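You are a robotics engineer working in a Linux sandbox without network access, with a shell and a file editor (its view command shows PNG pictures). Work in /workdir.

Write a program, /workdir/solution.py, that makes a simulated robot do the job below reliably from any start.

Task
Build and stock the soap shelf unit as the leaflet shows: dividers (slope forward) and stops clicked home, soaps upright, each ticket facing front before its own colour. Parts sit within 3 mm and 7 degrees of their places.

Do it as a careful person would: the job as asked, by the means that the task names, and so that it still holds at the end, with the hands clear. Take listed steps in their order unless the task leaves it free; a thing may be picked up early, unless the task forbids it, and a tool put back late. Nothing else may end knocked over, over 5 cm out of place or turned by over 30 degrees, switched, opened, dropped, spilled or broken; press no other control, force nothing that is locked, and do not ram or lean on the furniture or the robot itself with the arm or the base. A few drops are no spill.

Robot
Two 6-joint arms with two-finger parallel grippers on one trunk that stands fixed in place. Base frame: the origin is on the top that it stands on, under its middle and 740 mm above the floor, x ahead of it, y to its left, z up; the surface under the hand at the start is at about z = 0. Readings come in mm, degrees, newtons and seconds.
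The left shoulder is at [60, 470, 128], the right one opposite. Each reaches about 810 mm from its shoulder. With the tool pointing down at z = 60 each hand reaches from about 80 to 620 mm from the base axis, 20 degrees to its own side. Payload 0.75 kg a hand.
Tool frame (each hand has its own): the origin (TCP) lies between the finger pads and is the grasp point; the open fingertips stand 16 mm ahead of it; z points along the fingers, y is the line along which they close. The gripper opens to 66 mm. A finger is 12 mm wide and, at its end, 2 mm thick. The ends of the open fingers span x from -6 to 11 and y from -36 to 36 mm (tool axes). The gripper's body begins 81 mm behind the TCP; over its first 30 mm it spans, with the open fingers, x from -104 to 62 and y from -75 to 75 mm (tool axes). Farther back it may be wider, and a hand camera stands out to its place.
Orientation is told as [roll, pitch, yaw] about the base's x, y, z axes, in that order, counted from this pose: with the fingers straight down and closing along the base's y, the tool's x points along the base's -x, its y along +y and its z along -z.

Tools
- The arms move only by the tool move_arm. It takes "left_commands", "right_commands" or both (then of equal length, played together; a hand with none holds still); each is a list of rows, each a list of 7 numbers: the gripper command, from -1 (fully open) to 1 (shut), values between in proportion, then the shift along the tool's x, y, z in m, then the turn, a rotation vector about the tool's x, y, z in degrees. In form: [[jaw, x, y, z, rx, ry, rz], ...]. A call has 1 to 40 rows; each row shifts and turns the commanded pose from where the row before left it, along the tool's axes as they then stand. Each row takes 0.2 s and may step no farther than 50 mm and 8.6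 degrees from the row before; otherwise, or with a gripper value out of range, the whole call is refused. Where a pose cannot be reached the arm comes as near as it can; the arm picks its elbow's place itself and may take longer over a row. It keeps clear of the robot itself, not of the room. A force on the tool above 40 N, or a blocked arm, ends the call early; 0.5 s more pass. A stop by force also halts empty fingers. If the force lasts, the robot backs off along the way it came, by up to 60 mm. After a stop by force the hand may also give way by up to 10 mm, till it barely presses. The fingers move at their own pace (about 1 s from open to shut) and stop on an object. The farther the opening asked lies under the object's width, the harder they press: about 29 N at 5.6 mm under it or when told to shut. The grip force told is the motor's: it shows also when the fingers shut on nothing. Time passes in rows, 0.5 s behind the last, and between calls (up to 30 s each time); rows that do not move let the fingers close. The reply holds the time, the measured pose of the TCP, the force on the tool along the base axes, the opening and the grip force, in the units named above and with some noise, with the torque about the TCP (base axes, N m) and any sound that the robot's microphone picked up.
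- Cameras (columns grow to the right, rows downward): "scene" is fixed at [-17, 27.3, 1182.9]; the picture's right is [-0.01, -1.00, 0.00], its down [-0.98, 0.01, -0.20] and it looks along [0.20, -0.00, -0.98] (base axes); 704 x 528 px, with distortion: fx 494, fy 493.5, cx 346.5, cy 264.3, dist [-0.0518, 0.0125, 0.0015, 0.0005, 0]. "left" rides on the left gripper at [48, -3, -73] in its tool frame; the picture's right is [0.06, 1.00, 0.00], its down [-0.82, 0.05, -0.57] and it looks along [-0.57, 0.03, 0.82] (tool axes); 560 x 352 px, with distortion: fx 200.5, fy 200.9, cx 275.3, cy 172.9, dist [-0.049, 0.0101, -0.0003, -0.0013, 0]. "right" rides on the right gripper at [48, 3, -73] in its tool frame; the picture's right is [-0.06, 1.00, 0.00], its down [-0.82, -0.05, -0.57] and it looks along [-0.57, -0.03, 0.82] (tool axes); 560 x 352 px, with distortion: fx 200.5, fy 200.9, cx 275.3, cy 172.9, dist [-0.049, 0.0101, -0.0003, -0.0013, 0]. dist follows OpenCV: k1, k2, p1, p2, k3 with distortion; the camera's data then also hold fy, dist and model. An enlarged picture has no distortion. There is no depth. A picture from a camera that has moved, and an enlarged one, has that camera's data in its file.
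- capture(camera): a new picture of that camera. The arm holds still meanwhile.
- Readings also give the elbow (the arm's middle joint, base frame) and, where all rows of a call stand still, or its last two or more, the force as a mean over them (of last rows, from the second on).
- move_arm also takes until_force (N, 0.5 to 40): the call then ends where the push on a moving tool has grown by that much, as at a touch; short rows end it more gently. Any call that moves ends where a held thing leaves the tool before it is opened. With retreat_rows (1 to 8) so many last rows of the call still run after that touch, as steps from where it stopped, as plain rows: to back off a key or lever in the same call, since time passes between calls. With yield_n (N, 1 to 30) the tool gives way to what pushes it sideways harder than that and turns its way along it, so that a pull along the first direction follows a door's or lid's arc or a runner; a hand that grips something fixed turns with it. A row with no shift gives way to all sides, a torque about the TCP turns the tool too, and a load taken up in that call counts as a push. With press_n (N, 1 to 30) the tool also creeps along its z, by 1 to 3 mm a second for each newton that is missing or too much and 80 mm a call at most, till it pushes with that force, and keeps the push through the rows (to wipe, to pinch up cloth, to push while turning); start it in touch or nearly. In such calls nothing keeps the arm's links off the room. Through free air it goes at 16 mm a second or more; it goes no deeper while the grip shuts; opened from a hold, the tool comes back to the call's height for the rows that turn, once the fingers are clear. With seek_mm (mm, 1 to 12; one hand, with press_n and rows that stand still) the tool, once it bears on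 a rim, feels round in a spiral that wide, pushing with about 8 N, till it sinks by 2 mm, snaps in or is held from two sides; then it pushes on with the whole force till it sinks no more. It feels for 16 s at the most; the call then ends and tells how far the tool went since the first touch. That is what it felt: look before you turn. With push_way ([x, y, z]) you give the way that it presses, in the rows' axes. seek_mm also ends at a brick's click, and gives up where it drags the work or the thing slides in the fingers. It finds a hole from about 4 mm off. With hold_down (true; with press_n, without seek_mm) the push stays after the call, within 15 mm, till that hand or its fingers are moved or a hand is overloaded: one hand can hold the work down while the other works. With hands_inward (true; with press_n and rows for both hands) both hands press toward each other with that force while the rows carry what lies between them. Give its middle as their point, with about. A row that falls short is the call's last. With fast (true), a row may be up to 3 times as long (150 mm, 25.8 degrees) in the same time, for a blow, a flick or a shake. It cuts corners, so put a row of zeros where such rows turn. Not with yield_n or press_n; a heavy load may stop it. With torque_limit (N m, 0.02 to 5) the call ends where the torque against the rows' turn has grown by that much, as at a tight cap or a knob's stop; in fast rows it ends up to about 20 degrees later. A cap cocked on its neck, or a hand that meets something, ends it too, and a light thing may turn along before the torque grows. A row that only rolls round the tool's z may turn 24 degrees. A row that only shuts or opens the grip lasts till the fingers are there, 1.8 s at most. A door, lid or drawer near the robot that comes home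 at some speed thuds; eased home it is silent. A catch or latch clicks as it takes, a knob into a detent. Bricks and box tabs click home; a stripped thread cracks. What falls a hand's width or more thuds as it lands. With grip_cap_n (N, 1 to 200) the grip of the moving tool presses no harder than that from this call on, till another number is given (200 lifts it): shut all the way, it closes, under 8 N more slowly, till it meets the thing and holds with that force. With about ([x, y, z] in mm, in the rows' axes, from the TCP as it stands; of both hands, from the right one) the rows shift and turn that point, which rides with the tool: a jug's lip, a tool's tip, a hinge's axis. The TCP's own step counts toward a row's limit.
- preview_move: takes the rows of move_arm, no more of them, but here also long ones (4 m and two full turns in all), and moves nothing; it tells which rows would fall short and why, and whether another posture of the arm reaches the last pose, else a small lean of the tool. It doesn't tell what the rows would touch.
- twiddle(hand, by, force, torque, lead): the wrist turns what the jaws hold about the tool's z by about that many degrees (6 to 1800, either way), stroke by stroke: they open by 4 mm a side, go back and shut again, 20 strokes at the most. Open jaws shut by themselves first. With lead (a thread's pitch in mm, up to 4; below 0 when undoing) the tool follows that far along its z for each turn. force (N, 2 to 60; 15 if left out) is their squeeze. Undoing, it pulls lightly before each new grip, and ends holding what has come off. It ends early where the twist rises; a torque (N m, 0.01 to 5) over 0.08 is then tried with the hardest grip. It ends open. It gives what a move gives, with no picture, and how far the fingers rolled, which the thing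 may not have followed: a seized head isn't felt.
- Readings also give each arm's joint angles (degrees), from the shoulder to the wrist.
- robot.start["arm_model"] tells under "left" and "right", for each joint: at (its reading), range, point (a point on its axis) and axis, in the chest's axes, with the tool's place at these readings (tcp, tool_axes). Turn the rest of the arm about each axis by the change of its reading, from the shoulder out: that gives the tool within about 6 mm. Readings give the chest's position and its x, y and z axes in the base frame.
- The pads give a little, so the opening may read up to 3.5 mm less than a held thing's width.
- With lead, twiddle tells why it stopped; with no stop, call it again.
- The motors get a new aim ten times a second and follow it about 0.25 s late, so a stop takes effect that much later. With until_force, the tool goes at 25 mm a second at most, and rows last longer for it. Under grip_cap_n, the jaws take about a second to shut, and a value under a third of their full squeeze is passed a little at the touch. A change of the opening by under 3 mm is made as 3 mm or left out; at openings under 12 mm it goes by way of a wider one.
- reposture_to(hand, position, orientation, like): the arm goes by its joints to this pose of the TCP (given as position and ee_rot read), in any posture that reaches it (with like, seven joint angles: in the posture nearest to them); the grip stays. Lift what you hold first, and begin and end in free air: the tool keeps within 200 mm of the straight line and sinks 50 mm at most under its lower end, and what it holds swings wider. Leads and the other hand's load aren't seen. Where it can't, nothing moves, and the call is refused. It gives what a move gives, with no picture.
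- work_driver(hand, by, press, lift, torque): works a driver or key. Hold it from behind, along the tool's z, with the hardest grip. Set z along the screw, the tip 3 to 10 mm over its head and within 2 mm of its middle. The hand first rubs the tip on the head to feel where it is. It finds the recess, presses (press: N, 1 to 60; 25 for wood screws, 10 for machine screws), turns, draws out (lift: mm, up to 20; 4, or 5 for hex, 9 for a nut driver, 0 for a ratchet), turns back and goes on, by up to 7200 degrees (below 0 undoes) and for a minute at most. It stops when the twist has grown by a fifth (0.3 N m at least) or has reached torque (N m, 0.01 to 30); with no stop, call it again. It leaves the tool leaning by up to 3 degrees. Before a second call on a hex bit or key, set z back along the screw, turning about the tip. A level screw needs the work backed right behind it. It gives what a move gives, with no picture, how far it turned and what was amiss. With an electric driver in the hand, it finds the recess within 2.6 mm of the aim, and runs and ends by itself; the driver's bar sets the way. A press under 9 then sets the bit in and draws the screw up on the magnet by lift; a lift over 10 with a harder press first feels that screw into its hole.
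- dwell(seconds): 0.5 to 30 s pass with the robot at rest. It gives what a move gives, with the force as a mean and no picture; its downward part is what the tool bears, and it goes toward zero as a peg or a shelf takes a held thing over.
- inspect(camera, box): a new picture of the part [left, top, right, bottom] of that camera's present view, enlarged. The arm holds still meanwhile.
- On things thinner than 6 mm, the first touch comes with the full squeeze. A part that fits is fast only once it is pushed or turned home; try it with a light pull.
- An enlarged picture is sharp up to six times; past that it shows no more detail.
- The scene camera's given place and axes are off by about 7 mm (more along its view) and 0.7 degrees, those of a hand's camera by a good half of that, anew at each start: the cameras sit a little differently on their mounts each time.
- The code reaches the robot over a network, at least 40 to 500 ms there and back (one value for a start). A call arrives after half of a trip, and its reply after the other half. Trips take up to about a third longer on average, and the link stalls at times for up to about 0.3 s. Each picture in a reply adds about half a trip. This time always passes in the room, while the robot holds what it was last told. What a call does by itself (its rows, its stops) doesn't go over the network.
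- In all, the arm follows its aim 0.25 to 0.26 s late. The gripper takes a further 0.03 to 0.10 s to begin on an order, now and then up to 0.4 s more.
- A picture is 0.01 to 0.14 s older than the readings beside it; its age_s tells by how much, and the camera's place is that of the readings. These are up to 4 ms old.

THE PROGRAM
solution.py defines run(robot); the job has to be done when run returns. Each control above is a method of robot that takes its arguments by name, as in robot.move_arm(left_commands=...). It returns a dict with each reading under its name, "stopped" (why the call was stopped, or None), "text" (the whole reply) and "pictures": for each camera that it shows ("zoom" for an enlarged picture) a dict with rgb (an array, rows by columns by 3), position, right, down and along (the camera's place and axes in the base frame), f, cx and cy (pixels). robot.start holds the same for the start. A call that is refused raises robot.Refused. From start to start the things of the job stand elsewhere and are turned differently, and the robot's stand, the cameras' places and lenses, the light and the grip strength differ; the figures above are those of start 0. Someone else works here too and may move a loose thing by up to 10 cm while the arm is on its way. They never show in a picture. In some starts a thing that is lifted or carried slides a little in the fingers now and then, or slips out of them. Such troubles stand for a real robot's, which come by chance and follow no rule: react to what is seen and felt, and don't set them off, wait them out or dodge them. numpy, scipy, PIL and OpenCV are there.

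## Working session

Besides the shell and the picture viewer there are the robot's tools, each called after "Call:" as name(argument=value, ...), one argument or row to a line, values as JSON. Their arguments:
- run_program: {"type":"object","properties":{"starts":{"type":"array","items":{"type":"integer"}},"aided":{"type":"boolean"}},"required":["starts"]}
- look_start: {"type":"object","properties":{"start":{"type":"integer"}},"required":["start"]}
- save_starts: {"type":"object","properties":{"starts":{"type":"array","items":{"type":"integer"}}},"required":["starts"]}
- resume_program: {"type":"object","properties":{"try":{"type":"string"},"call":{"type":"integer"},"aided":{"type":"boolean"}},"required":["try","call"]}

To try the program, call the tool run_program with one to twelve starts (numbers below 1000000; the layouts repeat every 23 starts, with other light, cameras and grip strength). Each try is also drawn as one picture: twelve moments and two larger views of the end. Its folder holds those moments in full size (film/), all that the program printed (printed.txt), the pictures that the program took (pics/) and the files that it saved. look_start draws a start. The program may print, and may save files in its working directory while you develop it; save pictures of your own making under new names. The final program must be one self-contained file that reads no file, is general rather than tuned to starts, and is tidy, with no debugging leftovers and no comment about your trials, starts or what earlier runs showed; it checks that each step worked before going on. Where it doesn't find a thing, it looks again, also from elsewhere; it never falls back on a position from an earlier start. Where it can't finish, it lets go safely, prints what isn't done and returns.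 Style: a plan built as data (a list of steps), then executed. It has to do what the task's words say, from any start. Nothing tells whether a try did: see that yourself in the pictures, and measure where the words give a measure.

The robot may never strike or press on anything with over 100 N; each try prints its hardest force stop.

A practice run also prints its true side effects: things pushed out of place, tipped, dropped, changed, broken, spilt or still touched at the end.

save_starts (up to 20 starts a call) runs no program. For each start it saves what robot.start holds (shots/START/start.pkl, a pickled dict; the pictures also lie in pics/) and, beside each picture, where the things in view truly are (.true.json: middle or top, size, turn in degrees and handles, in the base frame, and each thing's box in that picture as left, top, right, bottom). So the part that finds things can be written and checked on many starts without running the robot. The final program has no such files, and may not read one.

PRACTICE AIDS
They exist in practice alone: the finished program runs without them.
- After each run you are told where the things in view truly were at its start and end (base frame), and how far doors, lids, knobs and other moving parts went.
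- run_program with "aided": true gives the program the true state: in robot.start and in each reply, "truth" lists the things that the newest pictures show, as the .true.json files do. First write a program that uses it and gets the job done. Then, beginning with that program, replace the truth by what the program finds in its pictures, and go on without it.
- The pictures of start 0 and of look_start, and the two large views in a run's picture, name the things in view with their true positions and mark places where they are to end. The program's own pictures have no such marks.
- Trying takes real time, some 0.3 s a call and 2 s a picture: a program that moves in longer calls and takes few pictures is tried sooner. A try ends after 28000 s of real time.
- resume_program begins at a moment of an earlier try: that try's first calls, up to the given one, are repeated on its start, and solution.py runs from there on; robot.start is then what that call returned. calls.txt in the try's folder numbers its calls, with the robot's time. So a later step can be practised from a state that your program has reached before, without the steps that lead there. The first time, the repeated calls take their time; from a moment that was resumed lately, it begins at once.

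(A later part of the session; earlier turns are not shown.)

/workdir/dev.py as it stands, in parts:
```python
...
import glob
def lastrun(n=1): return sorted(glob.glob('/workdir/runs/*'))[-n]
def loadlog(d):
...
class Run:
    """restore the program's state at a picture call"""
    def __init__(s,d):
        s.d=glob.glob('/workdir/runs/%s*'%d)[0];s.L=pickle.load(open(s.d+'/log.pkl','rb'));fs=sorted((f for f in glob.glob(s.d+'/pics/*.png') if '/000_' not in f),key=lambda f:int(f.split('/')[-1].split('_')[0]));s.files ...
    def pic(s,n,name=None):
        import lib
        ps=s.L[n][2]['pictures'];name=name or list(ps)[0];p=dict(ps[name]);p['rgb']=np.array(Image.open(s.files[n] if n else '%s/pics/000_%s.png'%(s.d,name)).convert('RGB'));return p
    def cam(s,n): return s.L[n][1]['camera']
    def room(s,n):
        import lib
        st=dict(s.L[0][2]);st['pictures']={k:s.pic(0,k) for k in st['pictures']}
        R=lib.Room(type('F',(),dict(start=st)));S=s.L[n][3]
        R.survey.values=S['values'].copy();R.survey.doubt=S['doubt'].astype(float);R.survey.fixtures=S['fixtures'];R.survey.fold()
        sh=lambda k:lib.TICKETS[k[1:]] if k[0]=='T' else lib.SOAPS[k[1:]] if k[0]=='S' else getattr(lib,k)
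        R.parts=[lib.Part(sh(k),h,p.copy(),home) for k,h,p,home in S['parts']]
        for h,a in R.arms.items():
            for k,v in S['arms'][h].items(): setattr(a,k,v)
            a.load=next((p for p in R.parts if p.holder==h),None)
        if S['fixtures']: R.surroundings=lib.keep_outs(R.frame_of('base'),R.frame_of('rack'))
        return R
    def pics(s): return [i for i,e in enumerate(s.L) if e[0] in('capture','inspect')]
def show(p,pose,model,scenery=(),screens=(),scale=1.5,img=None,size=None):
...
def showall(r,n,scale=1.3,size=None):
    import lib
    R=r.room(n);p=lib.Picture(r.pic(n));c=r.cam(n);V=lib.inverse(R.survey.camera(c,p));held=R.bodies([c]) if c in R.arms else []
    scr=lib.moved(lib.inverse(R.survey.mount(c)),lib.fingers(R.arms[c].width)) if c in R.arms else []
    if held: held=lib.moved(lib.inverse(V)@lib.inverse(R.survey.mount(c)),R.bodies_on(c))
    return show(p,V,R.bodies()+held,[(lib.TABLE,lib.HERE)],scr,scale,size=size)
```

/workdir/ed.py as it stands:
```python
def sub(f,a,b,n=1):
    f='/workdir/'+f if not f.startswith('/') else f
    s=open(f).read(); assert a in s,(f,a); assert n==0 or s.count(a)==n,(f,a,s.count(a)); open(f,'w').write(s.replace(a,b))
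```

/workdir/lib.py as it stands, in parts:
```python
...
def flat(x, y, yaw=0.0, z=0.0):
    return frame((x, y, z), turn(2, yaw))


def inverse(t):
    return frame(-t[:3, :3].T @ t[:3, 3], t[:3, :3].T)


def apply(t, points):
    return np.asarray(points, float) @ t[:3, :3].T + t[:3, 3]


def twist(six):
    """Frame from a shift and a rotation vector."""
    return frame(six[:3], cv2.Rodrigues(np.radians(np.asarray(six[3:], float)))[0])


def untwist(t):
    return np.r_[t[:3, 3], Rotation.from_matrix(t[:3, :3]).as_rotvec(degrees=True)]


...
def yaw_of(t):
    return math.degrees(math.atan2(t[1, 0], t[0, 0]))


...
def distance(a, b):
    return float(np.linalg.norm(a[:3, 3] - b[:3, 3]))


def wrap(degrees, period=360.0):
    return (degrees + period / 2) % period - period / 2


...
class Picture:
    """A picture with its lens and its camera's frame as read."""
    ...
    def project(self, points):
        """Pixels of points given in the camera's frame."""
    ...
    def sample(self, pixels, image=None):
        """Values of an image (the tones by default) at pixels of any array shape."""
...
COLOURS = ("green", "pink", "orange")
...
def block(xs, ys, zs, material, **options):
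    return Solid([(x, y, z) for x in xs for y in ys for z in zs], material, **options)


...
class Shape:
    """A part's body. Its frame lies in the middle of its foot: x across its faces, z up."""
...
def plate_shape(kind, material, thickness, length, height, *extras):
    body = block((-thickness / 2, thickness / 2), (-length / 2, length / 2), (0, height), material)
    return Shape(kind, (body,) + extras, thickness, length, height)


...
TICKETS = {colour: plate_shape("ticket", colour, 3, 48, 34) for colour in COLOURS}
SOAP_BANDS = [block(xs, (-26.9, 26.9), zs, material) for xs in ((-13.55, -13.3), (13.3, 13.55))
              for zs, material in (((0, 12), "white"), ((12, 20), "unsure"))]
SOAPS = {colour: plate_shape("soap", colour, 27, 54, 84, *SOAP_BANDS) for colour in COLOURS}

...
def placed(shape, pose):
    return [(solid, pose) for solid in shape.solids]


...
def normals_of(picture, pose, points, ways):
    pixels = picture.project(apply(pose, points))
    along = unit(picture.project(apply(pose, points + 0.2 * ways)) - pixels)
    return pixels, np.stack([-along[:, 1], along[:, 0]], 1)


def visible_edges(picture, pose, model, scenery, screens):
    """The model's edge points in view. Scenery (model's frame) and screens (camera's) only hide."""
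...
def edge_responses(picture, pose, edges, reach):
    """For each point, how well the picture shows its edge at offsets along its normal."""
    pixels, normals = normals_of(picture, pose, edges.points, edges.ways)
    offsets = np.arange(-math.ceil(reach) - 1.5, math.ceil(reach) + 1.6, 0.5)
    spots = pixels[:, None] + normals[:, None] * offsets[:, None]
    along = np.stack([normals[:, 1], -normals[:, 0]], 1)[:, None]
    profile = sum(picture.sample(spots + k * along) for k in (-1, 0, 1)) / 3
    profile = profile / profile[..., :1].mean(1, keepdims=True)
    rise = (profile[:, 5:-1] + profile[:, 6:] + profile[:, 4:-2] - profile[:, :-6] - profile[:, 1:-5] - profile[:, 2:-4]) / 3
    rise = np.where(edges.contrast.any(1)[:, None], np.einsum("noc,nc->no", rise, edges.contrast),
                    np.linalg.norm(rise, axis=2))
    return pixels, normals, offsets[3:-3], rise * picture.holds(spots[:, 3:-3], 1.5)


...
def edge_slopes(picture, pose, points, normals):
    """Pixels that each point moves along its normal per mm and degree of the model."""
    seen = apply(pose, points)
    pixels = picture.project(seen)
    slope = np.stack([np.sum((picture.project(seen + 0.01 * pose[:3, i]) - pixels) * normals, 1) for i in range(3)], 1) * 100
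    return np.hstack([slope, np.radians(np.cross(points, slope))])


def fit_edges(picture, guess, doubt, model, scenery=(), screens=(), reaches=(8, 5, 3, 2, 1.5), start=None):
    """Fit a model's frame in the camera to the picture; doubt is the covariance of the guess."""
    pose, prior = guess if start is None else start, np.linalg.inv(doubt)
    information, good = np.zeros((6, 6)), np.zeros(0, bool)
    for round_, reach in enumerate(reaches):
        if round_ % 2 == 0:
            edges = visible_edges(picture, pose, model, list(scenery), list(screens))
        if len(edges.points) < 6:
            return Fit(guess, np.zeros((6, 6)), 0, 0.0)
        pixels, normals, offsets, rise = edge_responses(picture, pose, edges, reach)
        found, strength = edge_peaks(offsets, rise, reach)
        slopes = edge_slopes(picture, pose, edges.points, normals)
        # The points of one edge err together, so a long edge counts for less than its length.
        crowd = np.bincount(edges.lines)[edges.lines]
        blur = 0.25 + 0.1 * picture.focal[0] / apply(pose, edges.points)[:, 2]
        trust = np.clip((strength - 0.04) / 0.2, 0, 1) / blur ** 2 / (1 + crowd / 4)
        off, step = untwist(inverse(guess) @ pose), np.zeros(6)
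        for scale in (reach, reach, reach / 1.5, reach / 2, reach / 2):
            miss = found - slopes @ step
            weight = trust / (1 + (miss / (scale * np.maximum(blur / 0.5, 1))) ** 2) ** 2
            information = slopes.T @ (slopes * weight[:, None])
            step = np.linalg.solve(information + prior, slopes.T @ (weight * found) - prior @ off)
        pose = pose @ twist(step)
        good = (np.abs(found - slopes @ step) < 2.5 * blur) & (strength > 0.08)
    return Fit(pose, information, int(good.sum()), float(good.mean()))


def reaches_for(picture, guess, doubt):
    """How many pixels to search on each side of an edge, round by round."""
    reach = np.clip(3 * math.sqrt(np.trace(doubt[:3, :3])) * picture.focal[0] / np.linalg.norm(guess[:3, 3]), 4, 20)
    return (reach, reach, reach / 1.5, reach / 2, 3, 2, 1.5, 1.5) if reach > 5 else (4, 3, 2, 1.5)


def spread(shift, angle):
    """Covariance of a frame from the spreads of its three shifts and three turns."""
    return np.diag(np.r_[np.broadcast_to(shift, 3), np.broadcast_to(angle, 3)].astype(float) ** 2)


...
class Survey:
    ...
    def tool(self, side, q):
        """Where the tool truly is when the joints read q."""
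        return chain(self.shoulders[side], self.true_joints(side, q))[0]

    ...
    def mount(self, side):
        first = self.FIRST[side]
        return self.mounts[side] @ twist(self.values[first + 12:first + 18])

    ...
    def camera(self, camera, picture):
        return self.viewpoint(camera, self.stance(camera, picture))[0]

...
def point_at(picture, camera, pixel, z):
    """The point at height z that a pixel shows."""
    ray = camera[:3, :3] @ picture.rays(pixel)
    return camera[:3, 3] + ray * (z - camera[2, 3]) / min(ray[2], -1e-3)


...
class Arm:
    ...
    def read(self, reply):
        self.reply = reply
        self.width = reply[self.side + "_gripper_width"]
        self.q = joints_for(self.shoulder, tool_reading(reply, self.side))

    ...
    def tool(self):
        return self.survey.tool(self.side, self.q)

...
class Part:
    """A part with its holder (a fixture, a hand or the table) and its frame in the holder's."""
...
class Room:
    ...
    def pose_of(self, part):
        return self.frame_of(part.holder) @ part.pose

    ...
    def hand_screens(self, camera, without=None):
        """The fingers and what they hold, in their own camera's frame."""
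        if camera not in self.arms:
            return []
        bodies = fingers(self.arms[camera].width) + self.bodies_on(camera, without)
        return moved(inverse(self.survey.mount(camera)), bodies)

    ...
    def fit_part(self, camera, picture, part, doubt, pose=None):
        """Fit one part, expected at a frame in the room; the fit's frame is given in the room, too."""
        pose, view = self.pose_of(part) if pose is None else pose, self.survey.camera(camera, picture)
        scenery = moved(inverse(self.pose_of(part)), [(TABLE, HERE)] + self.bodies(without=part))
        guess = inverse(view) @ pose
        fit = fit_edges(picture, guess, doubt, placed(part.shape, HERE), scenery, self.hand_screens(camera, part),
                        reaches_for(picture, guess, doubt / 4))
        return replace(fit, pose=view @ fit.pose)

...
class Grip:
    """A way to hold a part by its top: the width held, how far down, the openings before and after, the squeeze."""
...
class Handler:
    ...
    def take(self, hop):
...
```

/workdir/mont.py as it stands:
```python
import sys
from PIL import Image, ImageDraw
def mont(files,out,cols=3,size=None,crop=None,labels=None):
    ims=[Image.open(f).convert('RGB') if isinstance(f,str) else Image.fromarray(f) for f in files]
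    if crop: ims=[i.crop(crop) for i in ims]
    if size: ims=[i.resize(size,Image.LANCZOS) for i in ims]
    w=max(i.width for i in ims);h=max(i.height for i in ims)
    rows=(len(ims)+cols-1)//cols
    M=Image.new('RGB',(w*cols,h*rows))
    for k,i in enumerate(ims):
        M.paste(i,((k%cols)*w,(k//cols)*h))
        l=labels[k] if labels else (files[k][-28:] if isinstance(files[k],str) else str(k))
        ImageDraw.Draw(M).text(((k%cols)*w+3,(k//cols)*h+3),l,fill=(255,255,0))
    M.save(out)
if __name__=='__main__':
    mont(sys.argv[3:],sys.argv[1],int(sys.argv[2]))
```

```bash
cd /workdir && cat > /tmp/a1.py <<'E'
import sys;sys.path.insert(0,'/workdir')
from dev import *
ims=[];rs={}
for a in sys.argv[1:]:
    d,n=a.split(':');d='%03d_start%s'%(int(d.split('.')[0]),d.split('.')[1]);r=rs.setdefault(d,None) or Run(d);rs[d]=r
    im=showall(r,int(n),size=640);ims.append(im)
mont(ims,'/workdir/m1.png',2,labels=sys.argv[1:])
E
sed -i "s|glob.glob('/workdir/runs/%s\*'%d)\[0\]|sorted(glob.glob('/workdir/runs/%s*'%d))[0]|" dev.py
python3 - <<'E'
import sys;sys.path.insert(0,'/workdir')
from ed import sub
sub('dev.py',"            a.load=next(","            a.grip=a.grip and lib.Grip(**a.grip)\n            a.load=next(")
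E
grep -B3 "TROUBLE take a soap" runs/013_start[17]/log.txt | cut -c1-170; python3 /tmp/a1.py 13.0:522 13.0:446 13.9:254 13.1:705 13.7:640 13.6:45 && echo ok
```

```text
runs/013_start1/log.txt- 703  1008   part soap [-4.5  0.4 -0.9  0.   2.7  4.3] 249 1.00 true-believed [ 2.4 -4.6  0. ] yaw 77.0 tilt 0
runs/013_start1/log.txt- 704  1010   go [-0.7 -1.2 -1.7 -0.1  0.   0. ]
runs/013_start1/log.txt- 705  1010   part soap [-0.6  0.1 -0.3 -0.2  0.5 -5.8] 48 0.22 true-believed [-1.7 -2.8  0. ] yaw 77.0 tilt 0
runs/013_start1/log.txt: 705  1010 TROUBLE take a soap is not where it was
--
runs/013_start7/log.txt- 638   799   settle 1 [ 2.5  0.5  0.3  0.8  0.2 -0.7] -> [ 0.  -1.3  0.5 -0.4  0.2 -0.1]
runs/013_start7/log.txt- 639   800   go [ 1.3  0.5  2.2  0.  -0.3  0. ]
runs/013_start7/log.txt- 640   800   part soap [-1.3  0.3 -1.4  0.6 -0.6 -4.3] 115 0.40 true-believed [-6.9 -1.5  0. ] yaw 122.0 tilt 0
runs/013_start7/log.txt: 640   800 TROUBLE take a soap is not where it was
--
runs/013_start7/log.txt- 647   806 HOP right table [445.1 -65.7] -> base [ 16.5 -64. ] 54/6/-0 yaw 0 4.54
runs/013_start7/log.txt- 648   813   travel [ 1.3  2.7  2.7  0.  -0.5  0.1]
runs/013_start7/log.txt- 649   813   part soap [ 5.6  4.8 -1.2  0.1  0.   0. ] 40 0.14 true-believed [-13.1   1.7   0. ] yaw 122.0 tilt 0
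runs/013_start7/log.txt: 649   813 TROUBLE take a soap is not where it was
--
runs/013_start7/log.txt- 658   826   part soap [-4.2  3.4 -1.3 -1.  -2.2 -1.2] 209 0.76 true-believed [-13.    1.7   0. ] yaw 122.0 tilt 0
runs/013_start7/log.txt- 659   827   go [ 2.2 -1.4  0.5 -0.1 -0.3 -0.1]
runs/013_start7/log.txt- 660   827   part soap [-0.5  2.  -1.3  0.4 -0.7 -5.1] 117 0.39 true-believed [-7.7  1.1  0. ] yaw 122.0 tilt 0
runs/013_start7/log.txt: 660   827 TROUBLE take a soap is not where it was
--
runs/013_start7/log.txt- 669   840   part soap [-3.2  6.5 -1.   1.2 -2.5 -0.6] 198 0.66 true-believed [-12.9   1.8   0. ] yaw 122.0 tilt 0
runs/013_start7/log.txt- 670   841   go [ 0.5 -0.3 -0.4  0.  -0.3 -0.2]
runs/013_start7/log.txt- 671   841   part soap [ 0.8  0.   2.6  0.1 -0.1  0.9] 127 0.42 true-believed [-6.7 -2.   0. ] yaw 122.0 tilt 0
runs/013_start7/log.txt: 671   841 TROUBLE take a soap is not where it was
--
runs/013_start7/log.txt- 683   857   settle 1 [ 1.5  1.1  1.9  2.  -1.2  0. ] -> [ 0.8  1.1  0.3  0.5  0.3 -0.1]
runs/013_start7/log.txt- 684   859   go [ 0.   0.7  0.8  0.3 -0.1 -0.1]
runs/013_start7/log.txt- 685   859   part soap [ 1.1  0.9  0.3  1.2 -0.2  1.2] 120 0.40 true-believed [-6.4 -1.4  0. ] yaw 122.0 tilt 0
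runs/013_start7/log.txt: 685   859 TROUBLE take a soap is not where it was
--
runs/013_start7/log.txt- 692   864 HOP right table [445.  -65.7] -> base [ 16.5 -64. ] 54/6/-0 yaw 0 7.53
runs/013_start7/log.txt- 693   872   travel [-1.9 -0.4  1.7 -0.2  0.1  0.1]
runs/013_start7/log.txt- 694   872   part soap [ 3.9  4.2 -1.   0.   0.  -1.1] 28 0.11 true-believed [-13.    1.7   0. ] yaw 122.0 tilt 0
runs/013_start7/log.txt: 694   872 TROUBLE take a soap is not where it was
ok
```

View /workdir/m1.png

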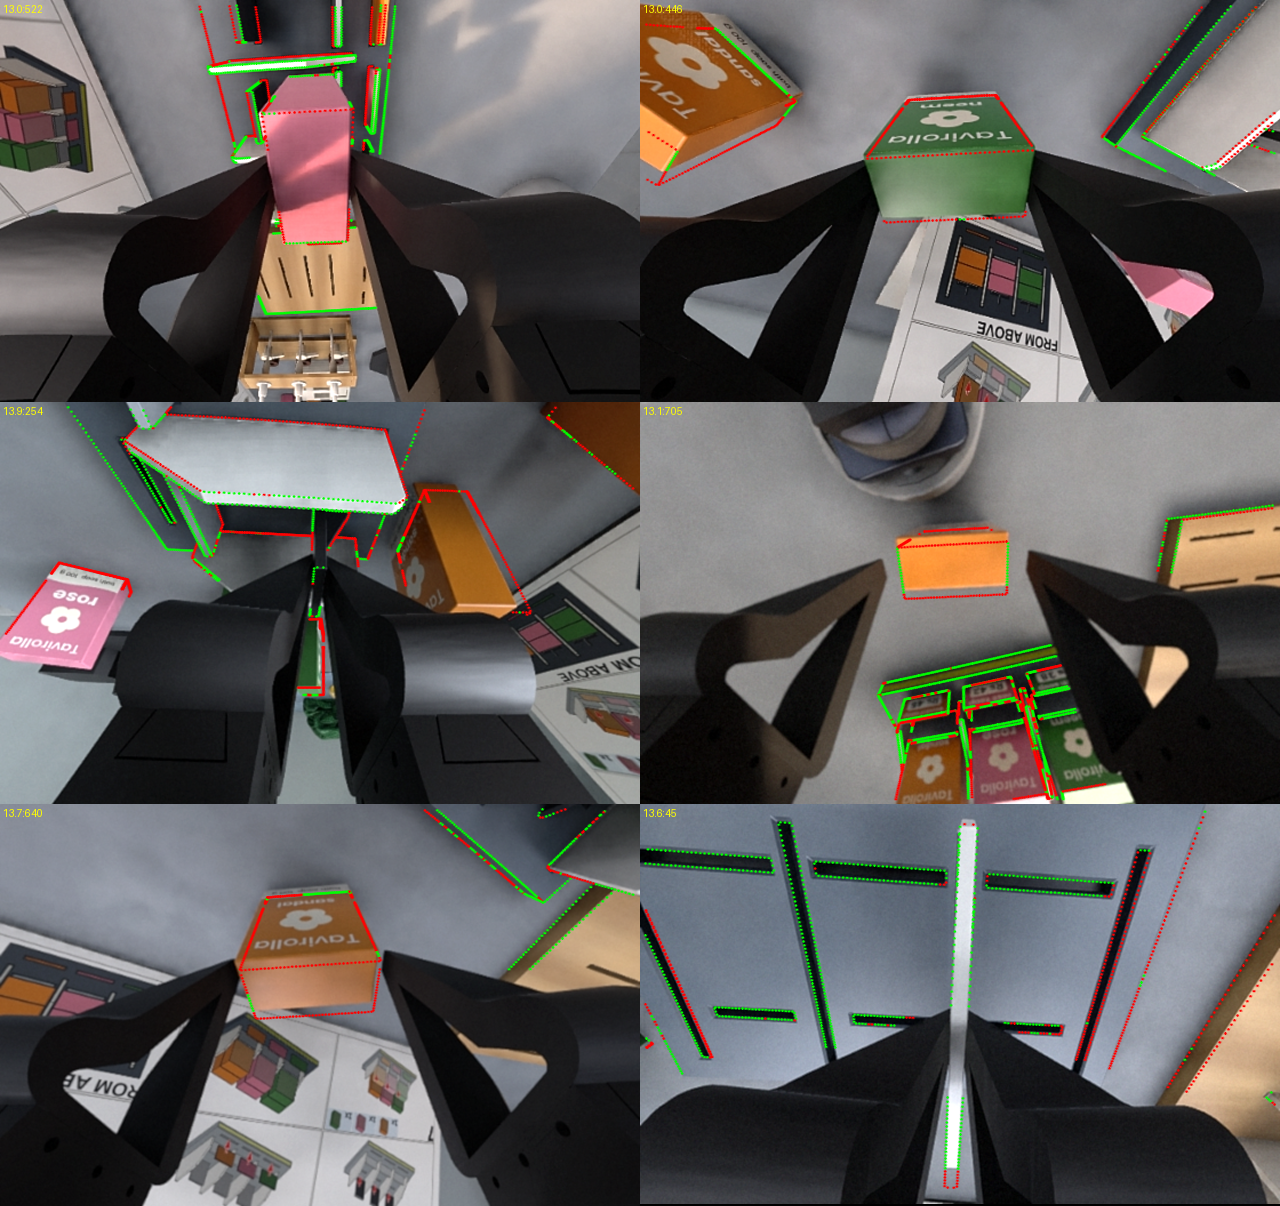

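```bash
cd /workdir && cat > /tmp/a4.py <<'E'
import sys;sys.path.insert(0,'/workdir')
from dev import *
import lib
ims=[];lab=[]
for d in ('013_start2','013_start9'):
    r=Run(d);seen={}
    for n in r.pics():
        if r.L[n][0]=='inspect' and r.cam(n)!='scene' and n>30:
            R=r.room(n);a=R.arms[r.cam(n)]
            if a.load is None: continue
            k=a.load.shape.kind;seen[k]=seen.get(k,0)+1
            if seen[k]>(3 if k=='back stop' else 1): continue
            p=lib.Picture(r.pic(n));M=lib.inverse(R.survey.mount(a.side))
            im=(255*(p.rgb/np.percentile(p.rgb,97)).clip(0,1)**.6).astype(np.uint8);im=cv2.resize(im,None,fx=1.5,fy=1.5)
            im=show(p,M@a.load.pose,lib.placed(a.load.shape,lib.HERE),[],R.hand_screens(a.side,a.load),scale=1.5,img=im)
            c=im.shape[1]//2;ims.append(im[:,c-55:c+55]);lab.append(f'{n} {p.focal[0]:.0f}')
mont(ims,'/workdir/m1.png',12,labels=lab)
E
python3 /tmp/a4.py && echo ok
```

```text
ok
```

View /workdir/m1.png

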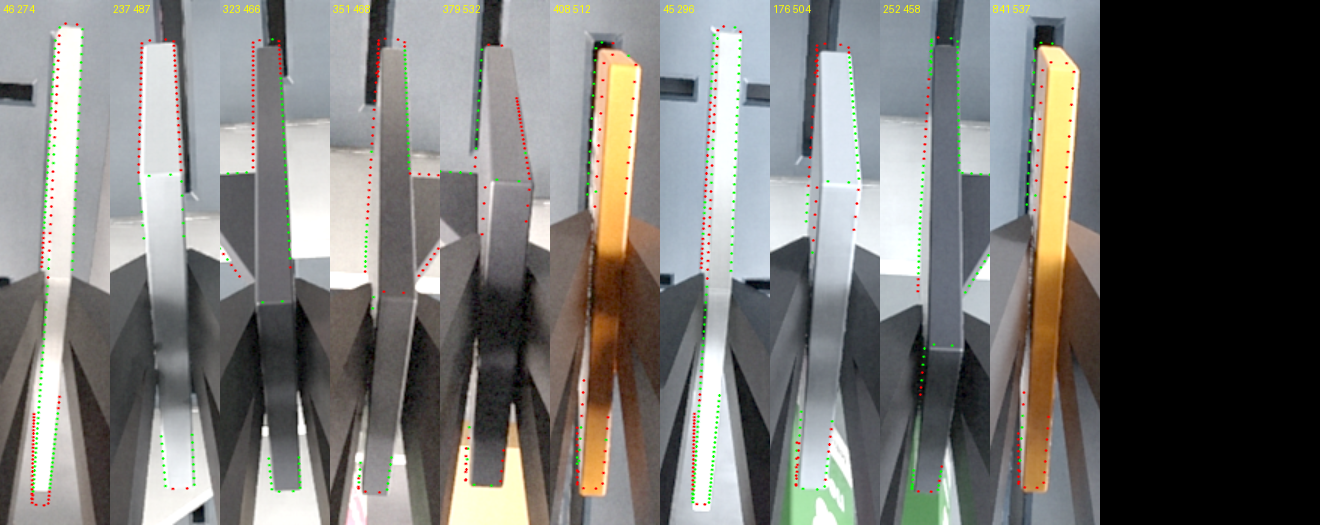

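```bash
cd /workdir && cat > /tmp/e3.py <<'E'
import sys;sys.path.insert(0,'/workdir')
from ed import sub
f='src/d_fitting.py'
sub(f,'''    profile = profile / profile[..., :1].mean(1, keepdims=True)
    rise = (profile[:, 5:-1] + profile[:, 6:] + profile[:, 4:-2] - profile[:, :-6] - profile[:, 1:-5] - profile[:, 2:-4]) / 3
''','''    profile = (profile[:, :-2] + profile[:, 1:-1] + profile[:, 2:]) / 3
    ahead, behind = profile[:, 4:], profile[:, :-4]
    rise = (ahead - behind) / (ahead[..., :1] + behind[..., :1] + 6) * 2
''')
sub(f,'''def fit_edges(picture, guess, doubt, model, scenery=(), screens=(), reaches=(8, 5, 3, 2, 1.5), start=None):
    """Fit a model's frame in the camera to the picture; doubt is the covariance of the guess."""
    pose, prior = guess if start is None else start, np.linalg.inv(doubt)
    information, good = np.zeros((6, 6)), np.zeros(0, bool)
''','''def line_shares(edges):
    """The points of one edge err together, so a long edge counts for less than its length."""
    return 1 / (1 + np.bincount(edges.lines)[edges.lines] / 4)


def search_edges(picture, pose, edges, doubt):
    """The frame, among those that the doubt allows along its three loosest ways, in which most edges are shown."""
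    if len(edges.points) < 6:
        return pose
    shares, root = line_shares(edges), np.linalg.cholesky(doubt)
    slopes = edge_slopes(picture, pose, edges.points, normals_of(picture, pose, edges.points, edges.ways)[1])
    ways = root @ np.linalg.svd(slopes @ root * np.sqrt(shares)[:, None], full_matrices=False)[2][:3].T
    moves = slopes @ ways
    widest = 2.5 * np.abs(moves).max(0)
    counts = np.clip(widest / 1.2, 1, 13).astype(int)
    trials = np.stack(np.meshgrid(*(np.linspace(-2.5, 2.5, 2 * count + 1) for count in counts)), -1).reshape(-1, 3)
    _, _, offsets, rise = edge_responses(picture, pose, edges, min(widest.sum(), 90))
    worth = np.sqrt(np.clip(rise - 0.03, 0, 0.5)).astype(np.float32)
    worth = cv2.dilate(worth, np.ones((1, 2 * int((widest / counts).max() / 1.5) + 1))) * (shares / shares.sum())[:, None]
    scores = -0.004 * np.sum(trials ** 2, 1)
    for row, move in zip(worth, moves):
        scores += row.take(np.rint(2 * (trials @ move - offsets[0])).astype(int), mode="clip")
    return pose @ twist(ways @ trials[np.argmax(scores)])


def fit_edges(picture, guess, doubt, model, scenery=(), screens=(), reaches=(4, 3, 2, 1.5), start=None):
    """Fit a model's frame in the camera to the picture; doubt is the covariance of the guess."""
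    pose, prior = start, np.linalg.inv(doubt)
    if start is None:
        pose = search_edges(picture, guess, visible_edges(picture, guess, model, list(scenery), list(screens)), doubt)
    information, good = np.zeros((6, 6)), np.zeros(0, bool)
''')
sub(f,'''        # The points of one edge err together, so a long edge counts for less than its length.
        crowd = np.bincount(edges.lines)[edges.lines]
''','')
sub(f,"/ blur ** 2 / (1 + crowd / 4)","/ blur ** 2 * line_shares(edges)")
f='src/h_room.py'
sub(f,'''self.hand_screens(camera, part),
                        reaches_for(picture, guess, doubt / 4))''','''self.hand_screens(camera, part))''')
E
python3 /tmp/e3.py && python3 build.py && cat > /tmp/a5.py <<'E'
import sys;sys.path.insert(0,'/workdir')
from dev import *
import lib
ims=[]
for d,n in (('013_start0',446),('013_start0',440),('013_start7',640),('013_start1',703),('013_start2',648),('013_start2',610)):
    r=Run(d);n=min(r.pics(),key=lambda k:abs(k-n));R=r.room(n);c=r.cam(n);p=lib.Picture(r.pic(n));V=R.survey.camera(c,p)
    part=min((q for q in R.parts if q.shape.kind=='soap'),key=lambda q:lib.distance(R.pose_of(q),V))
    f=R.fit_part(c,p,part,lib.spread((5,5,1.5),(.1,.1,5)));T=lib.inverse(V)@f.pose;print(d,n,c,f.share,lib.untwist(lib.inverse(R.pose_of(part))@f.pose))
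    sx=np.sign(lib.inverse(T)[0,3]);y,z=np.meshgrid(np.arange(-30,30,.3),np.arange(90,-10,-.25))
    im=p.sample(p.project(lib.apply(T,np.dstack([y*0+13.5*sx,y,z]))),p.rgb);im=(255*(im/np.percentile(im,98)).clip(0,1)).astype(np.uint8).copy()
    for zz in(0,10,20,84): im[int((90-zz)*4),:25]=(255,0,0)
    ims.append(im)
mont(ims,'/workdir/m1.png',6)
E
python3 /tmp/a5.py
```

```text
013_start0 446 right 0.5731225296442688 [-1.69 -0.35 -0.05  0.02  0.02  0.23]
013_start0 440 right 0.6043956043956044 [ 0.38 -0.14 -1.29  0.01  0.    0.44]
013_start7 640 right 0.0 [ 0. -0.  0.  0. -0. -0.]
013_start1 703 right 0.7733333333333333 [-0.24  0.56 -0.33  0.   -0.    4.5 ]
013_start2 650 right 0.8061224489795918 [ 0.28  0.43 -0.28 -0.01 -0.02 -0.16]
013_start2 610 right 0.9603174603174603 [-0.09 -0.13 -0.83  0.09  0.   -0.06]
```

View /workdir/m1.png

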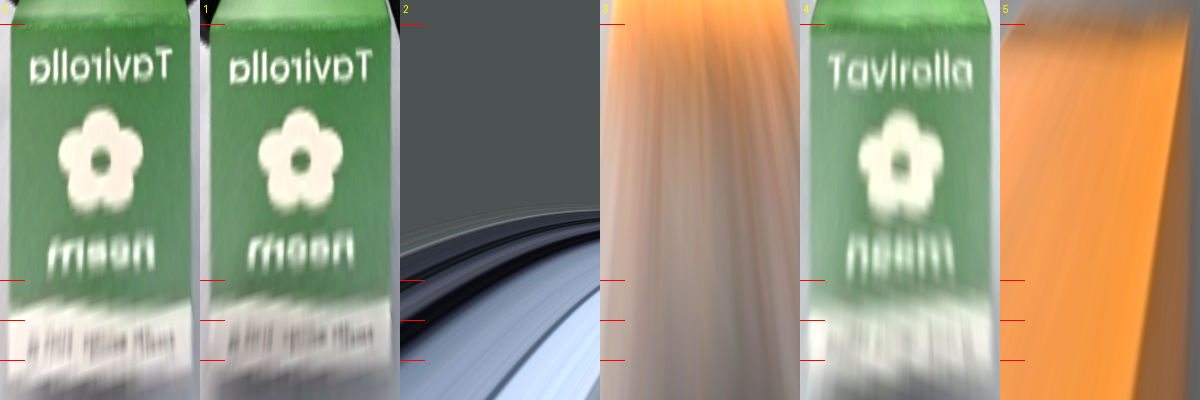

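```bash
cd /workdir && cat > /tmp/a5.py <<'E'
import sys;sys.path.insert(0,'/workdir')
from dev import *
import lib
from ed import sub
ims=[]
for d,n in (('007_start0',25),('007_start0',27),('007_start0',28),('007_start4',23),('007_start4',25)):
    r=Run(d);S=r.L[n][3];[a.pop('leads') for a in S['arms'].values()];R=r.room(n);p=lib.Picture(r.pic(n));V=R.survey.camera('scene',p)
    c=lib.point_at(p,V,p.size/2,42)
    T=[t for t in r.L[0][2]['truth'] if 'soap' in t['name']];t=min(T,key=lambda t:np.linalg.norm(t['centre']-c))
    part=lib.Part(lib.SOAPS[t['name'].split()[0]],'table',lib.flat(c[0],c[1],t['yaw']+90));R.parts=[q for q in R.parts if q.holder!='table']
    f=R.fit_part('scene',p,part,lib.spread((6,6,10),(.5,.5,2)));T=lib.inverse(V)@f.pose;print(f.share,lib.untwist(lib.inverse(part.pose)@f.pose))
    sx=np.sign(lib.inverse(T)[0,3]);y,z=np.meshgrid(np.arange(-30,30,.3),np.arange(90,-10,-.25))
    im=p.sample(p.project(lib.apply(T,np.dstack([y*0+13.5*sx,y,z]))),p.rgb);im=(255*(im/np.percentile(im,98)).clip(0,1)).astype(np.uint8).copy()
    for zz in(0,10,20,84): im[int((90-zz)*4),:25]=(255,0,0)
    ims.append(im[::1])
mont(ims,'/workdir/m1.png',6)
E
python3 /tmp/a5.py
```

```text
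0.7190332326283988 [-4.98 -1.86 -9.74  0.02  0.37  0.85]
0.7597597597597597 [ 1.17  3.86 -8.41  0.04 -0.39  0.59]
0.6848484848484848 [ 0.06 -3.8  -8.16 -0.06 -0.13  0.29]
0.7220543806646526 [ -2.72  -0.25 -11.36  -0.13   0.07   0.56]
0.6818181818181818 [ 1.57  2.3  -6.85 -0.01  0.13 -0.36]
```

View /workdir/m1.png

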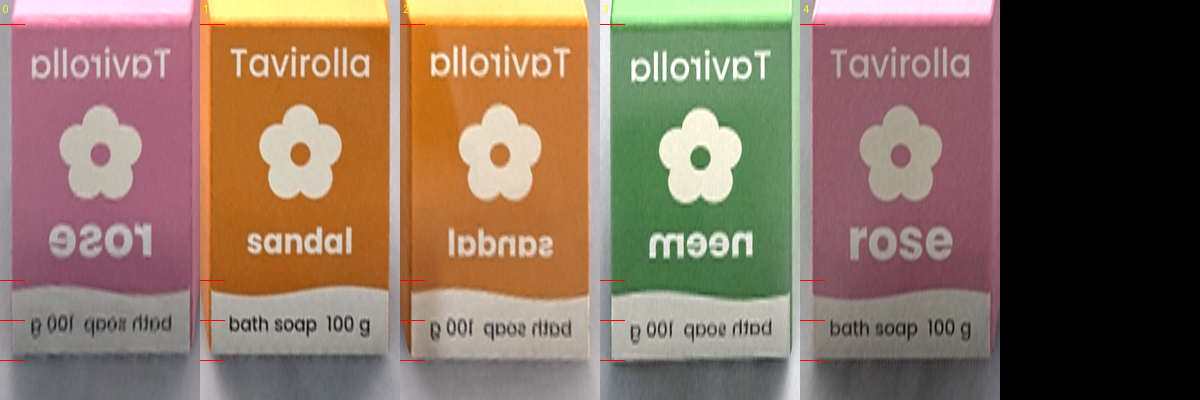

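```bash
cd /workdir && cat > /tmp/e4.py <<'E'
import sys;sys.path.insert(0,'/workdir')
from ed import sub
f='src/c_models.py'
sub(f,'''SOAP_BANDS = [block(xs, (-26.9, 26.9), zs, material) for xs in ((-13.55, -13.3), (13.3, 13.55))
              for zs, material in (((0, 12), "white"), ((12, 20), "unsure"))]
SOAPS = {colour: plate_shape("soap", colour, 27, 54, 84, *SOAP_BANDS) for colour in COLOURS}''',
'''SOAP_BANDS = tuple(block(xs, (-26.6, 26.6), (0.3, 16), "white") for xs in ((-13.35, -13.1), (13.1, 13.35)))
SOAPS = {colour: Shape("soap", (block((-13.3, 13.3), (-26.7, 26.7), (0.2, 83.7), colour),) + SOAP_BANDS, 27, 54, 84)
         for colour in COLOURS}''')
E
python3 /tmp/e4.py; python3 build.py; cat > /tmp/b1.py <<'E'
import sys,time;sys.path.insert(0,'/workdir')
from dev import *
import lib
for s in sys.argv[1:]:
    r=Run('013_start'+s);lines=open(r.d+'/log.txt').read().split('\n');out=[];t0=time.time()
    for i,l in enumerate(lines):
        if 'part soap' not in l: continue
        n=int(l[:4])
        if r.cam(n)=='scene' or 'fit ' in lines[i-1]: continue
        R=r.room(n);c=r.cam(n);p=lib.Picture(r.pic(n));a=R.arms[c];tool=a.tool
        part=min((q for q in R.parts if q.shape.kind=='soap' and q.holder=='table'),key=lambda q:np.linalg.norm(lib.apply(q.pose,(0,0,70))[:2]-(tool[:2,3]+tool[:2,2]*10)),default=None)
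        if part is None: continue
        T=[t for t in r.L[n][2]['truth'] if 'soap' in t['name']]
        if not T: continue
        t=min(T,key=lambda t:np.linalg.norm(t['centre']-lib.apply(part.pose,(0,0,42))))
        if t['tilt']>5 or np.linalg.norm(t['centre']-lib.apply(part.pose,(0,0,42)))>30: continue
        f=R.fit_part(c,p,part,lib.spread((6,6,1.2),(.15,.15,5)))
        e=t['centre']-lib.apply(f.pose,(0,0,42));out.append((n,*e,lib.wrap(t['yaw']+90-lib.yaw_of(f.pose),180),f.share,float(re.search(r'\] \d+ (\S+)',l)[1]) if (re:=__import__('re')) else 0))
    o=np.array(out);m=np.median(o,0);print(s,len(o),'median',m[1:],'min share',o[:,5].min(),'%.2fs'%((time.time()-t0)/len(o)))
    for x in o:
        if np.abs(x[1:5]-m[1:5]).max()>2.2 or x[5]<.6: print('   ',x)
E
python3 /tmp/b1.py 0 1 2 7 9
```

```text
0 24 median [ 2.91 -1.68 -0.36 -0.1   0.95  0.97] min share 0.6394984326018809 0.11s
1 33 median [ 2.42 -4.07 -0.13 -0.03  0.85  0.92] min share 0.0 0.08s
    [607.    -0.17  -4.8    0.    -0.62   0.     1.  ]
    [636.     1.28  -2.62  -1.86  -0.19   0.55   0.58]
    [669.     2.42  -4.56  -0.     4.29   0.     0.93]
    [699.     2.42  -4.56   0.     4.29   0.     0.98]
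2 23 median [-2.29 -2.17  0.22 -0.2   0.86  0.97] min share 0.6456953642384106 0.10s
7 35 median [-3.77  2.26  0.25 -0.04  0.73  0.8 ] min share 0.42105263157894735 0.12s
    [563.    -5.88   1.27   0.79  -0.9    0.52   1.  ]
    [591.    -6.58   4.28   1.85   3.79   0.77   0.8 ]
    [631.    -9.54  -1.41   0.04   1.06   0.42   1.  ]
9 33 median [ 5.99 -0.45  0.14 -0.07  0.86  0.87] min share 0.3140495867768595 0.11s
    [1089.      2.89   -0.12    2.13   -2.09    0.74    0.72]
    [1094.      3.81   -0.21    1.23   -1.97    0.59    0.99]
    [1096.    -10.37    7.92   -0.36   -1.41    0.74    0.87]
    [1098.    -11.88    8.97   -0.99   -2.14    0.74    0.63]
    [1191.      5.27  -23.65   -0.04   -1.03    0.31    0.32]
    [1228.      4.78   -2.23    1.55   -2.82    0.99    0.91]
    [1260.      5.14   -0.24    0.     -3.33    0.75    0.98]
```

```bash
cd /workdir && ls && wc -l src/*
```

```text
build.py
cal.pkl
coarse.pkl
dev.py
ed.py
exp
geofit.py
lib.py
m1.png
m2.png
mont.py
pics
runs
shots
solution.py
src
start0
  123 src/a_geometry.py
   91 src/b_picture.py
  194 src/c_models.py
  152 src/d_fitting.py
  135 src/e_survey.py
  110 src/f_finding.py
  210 src/g_arm.py
  203 src/h_room.py
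  166 src/i_planning.py
  161 src/j_handling.py
  128 src/k_job.py
 1673 total
```

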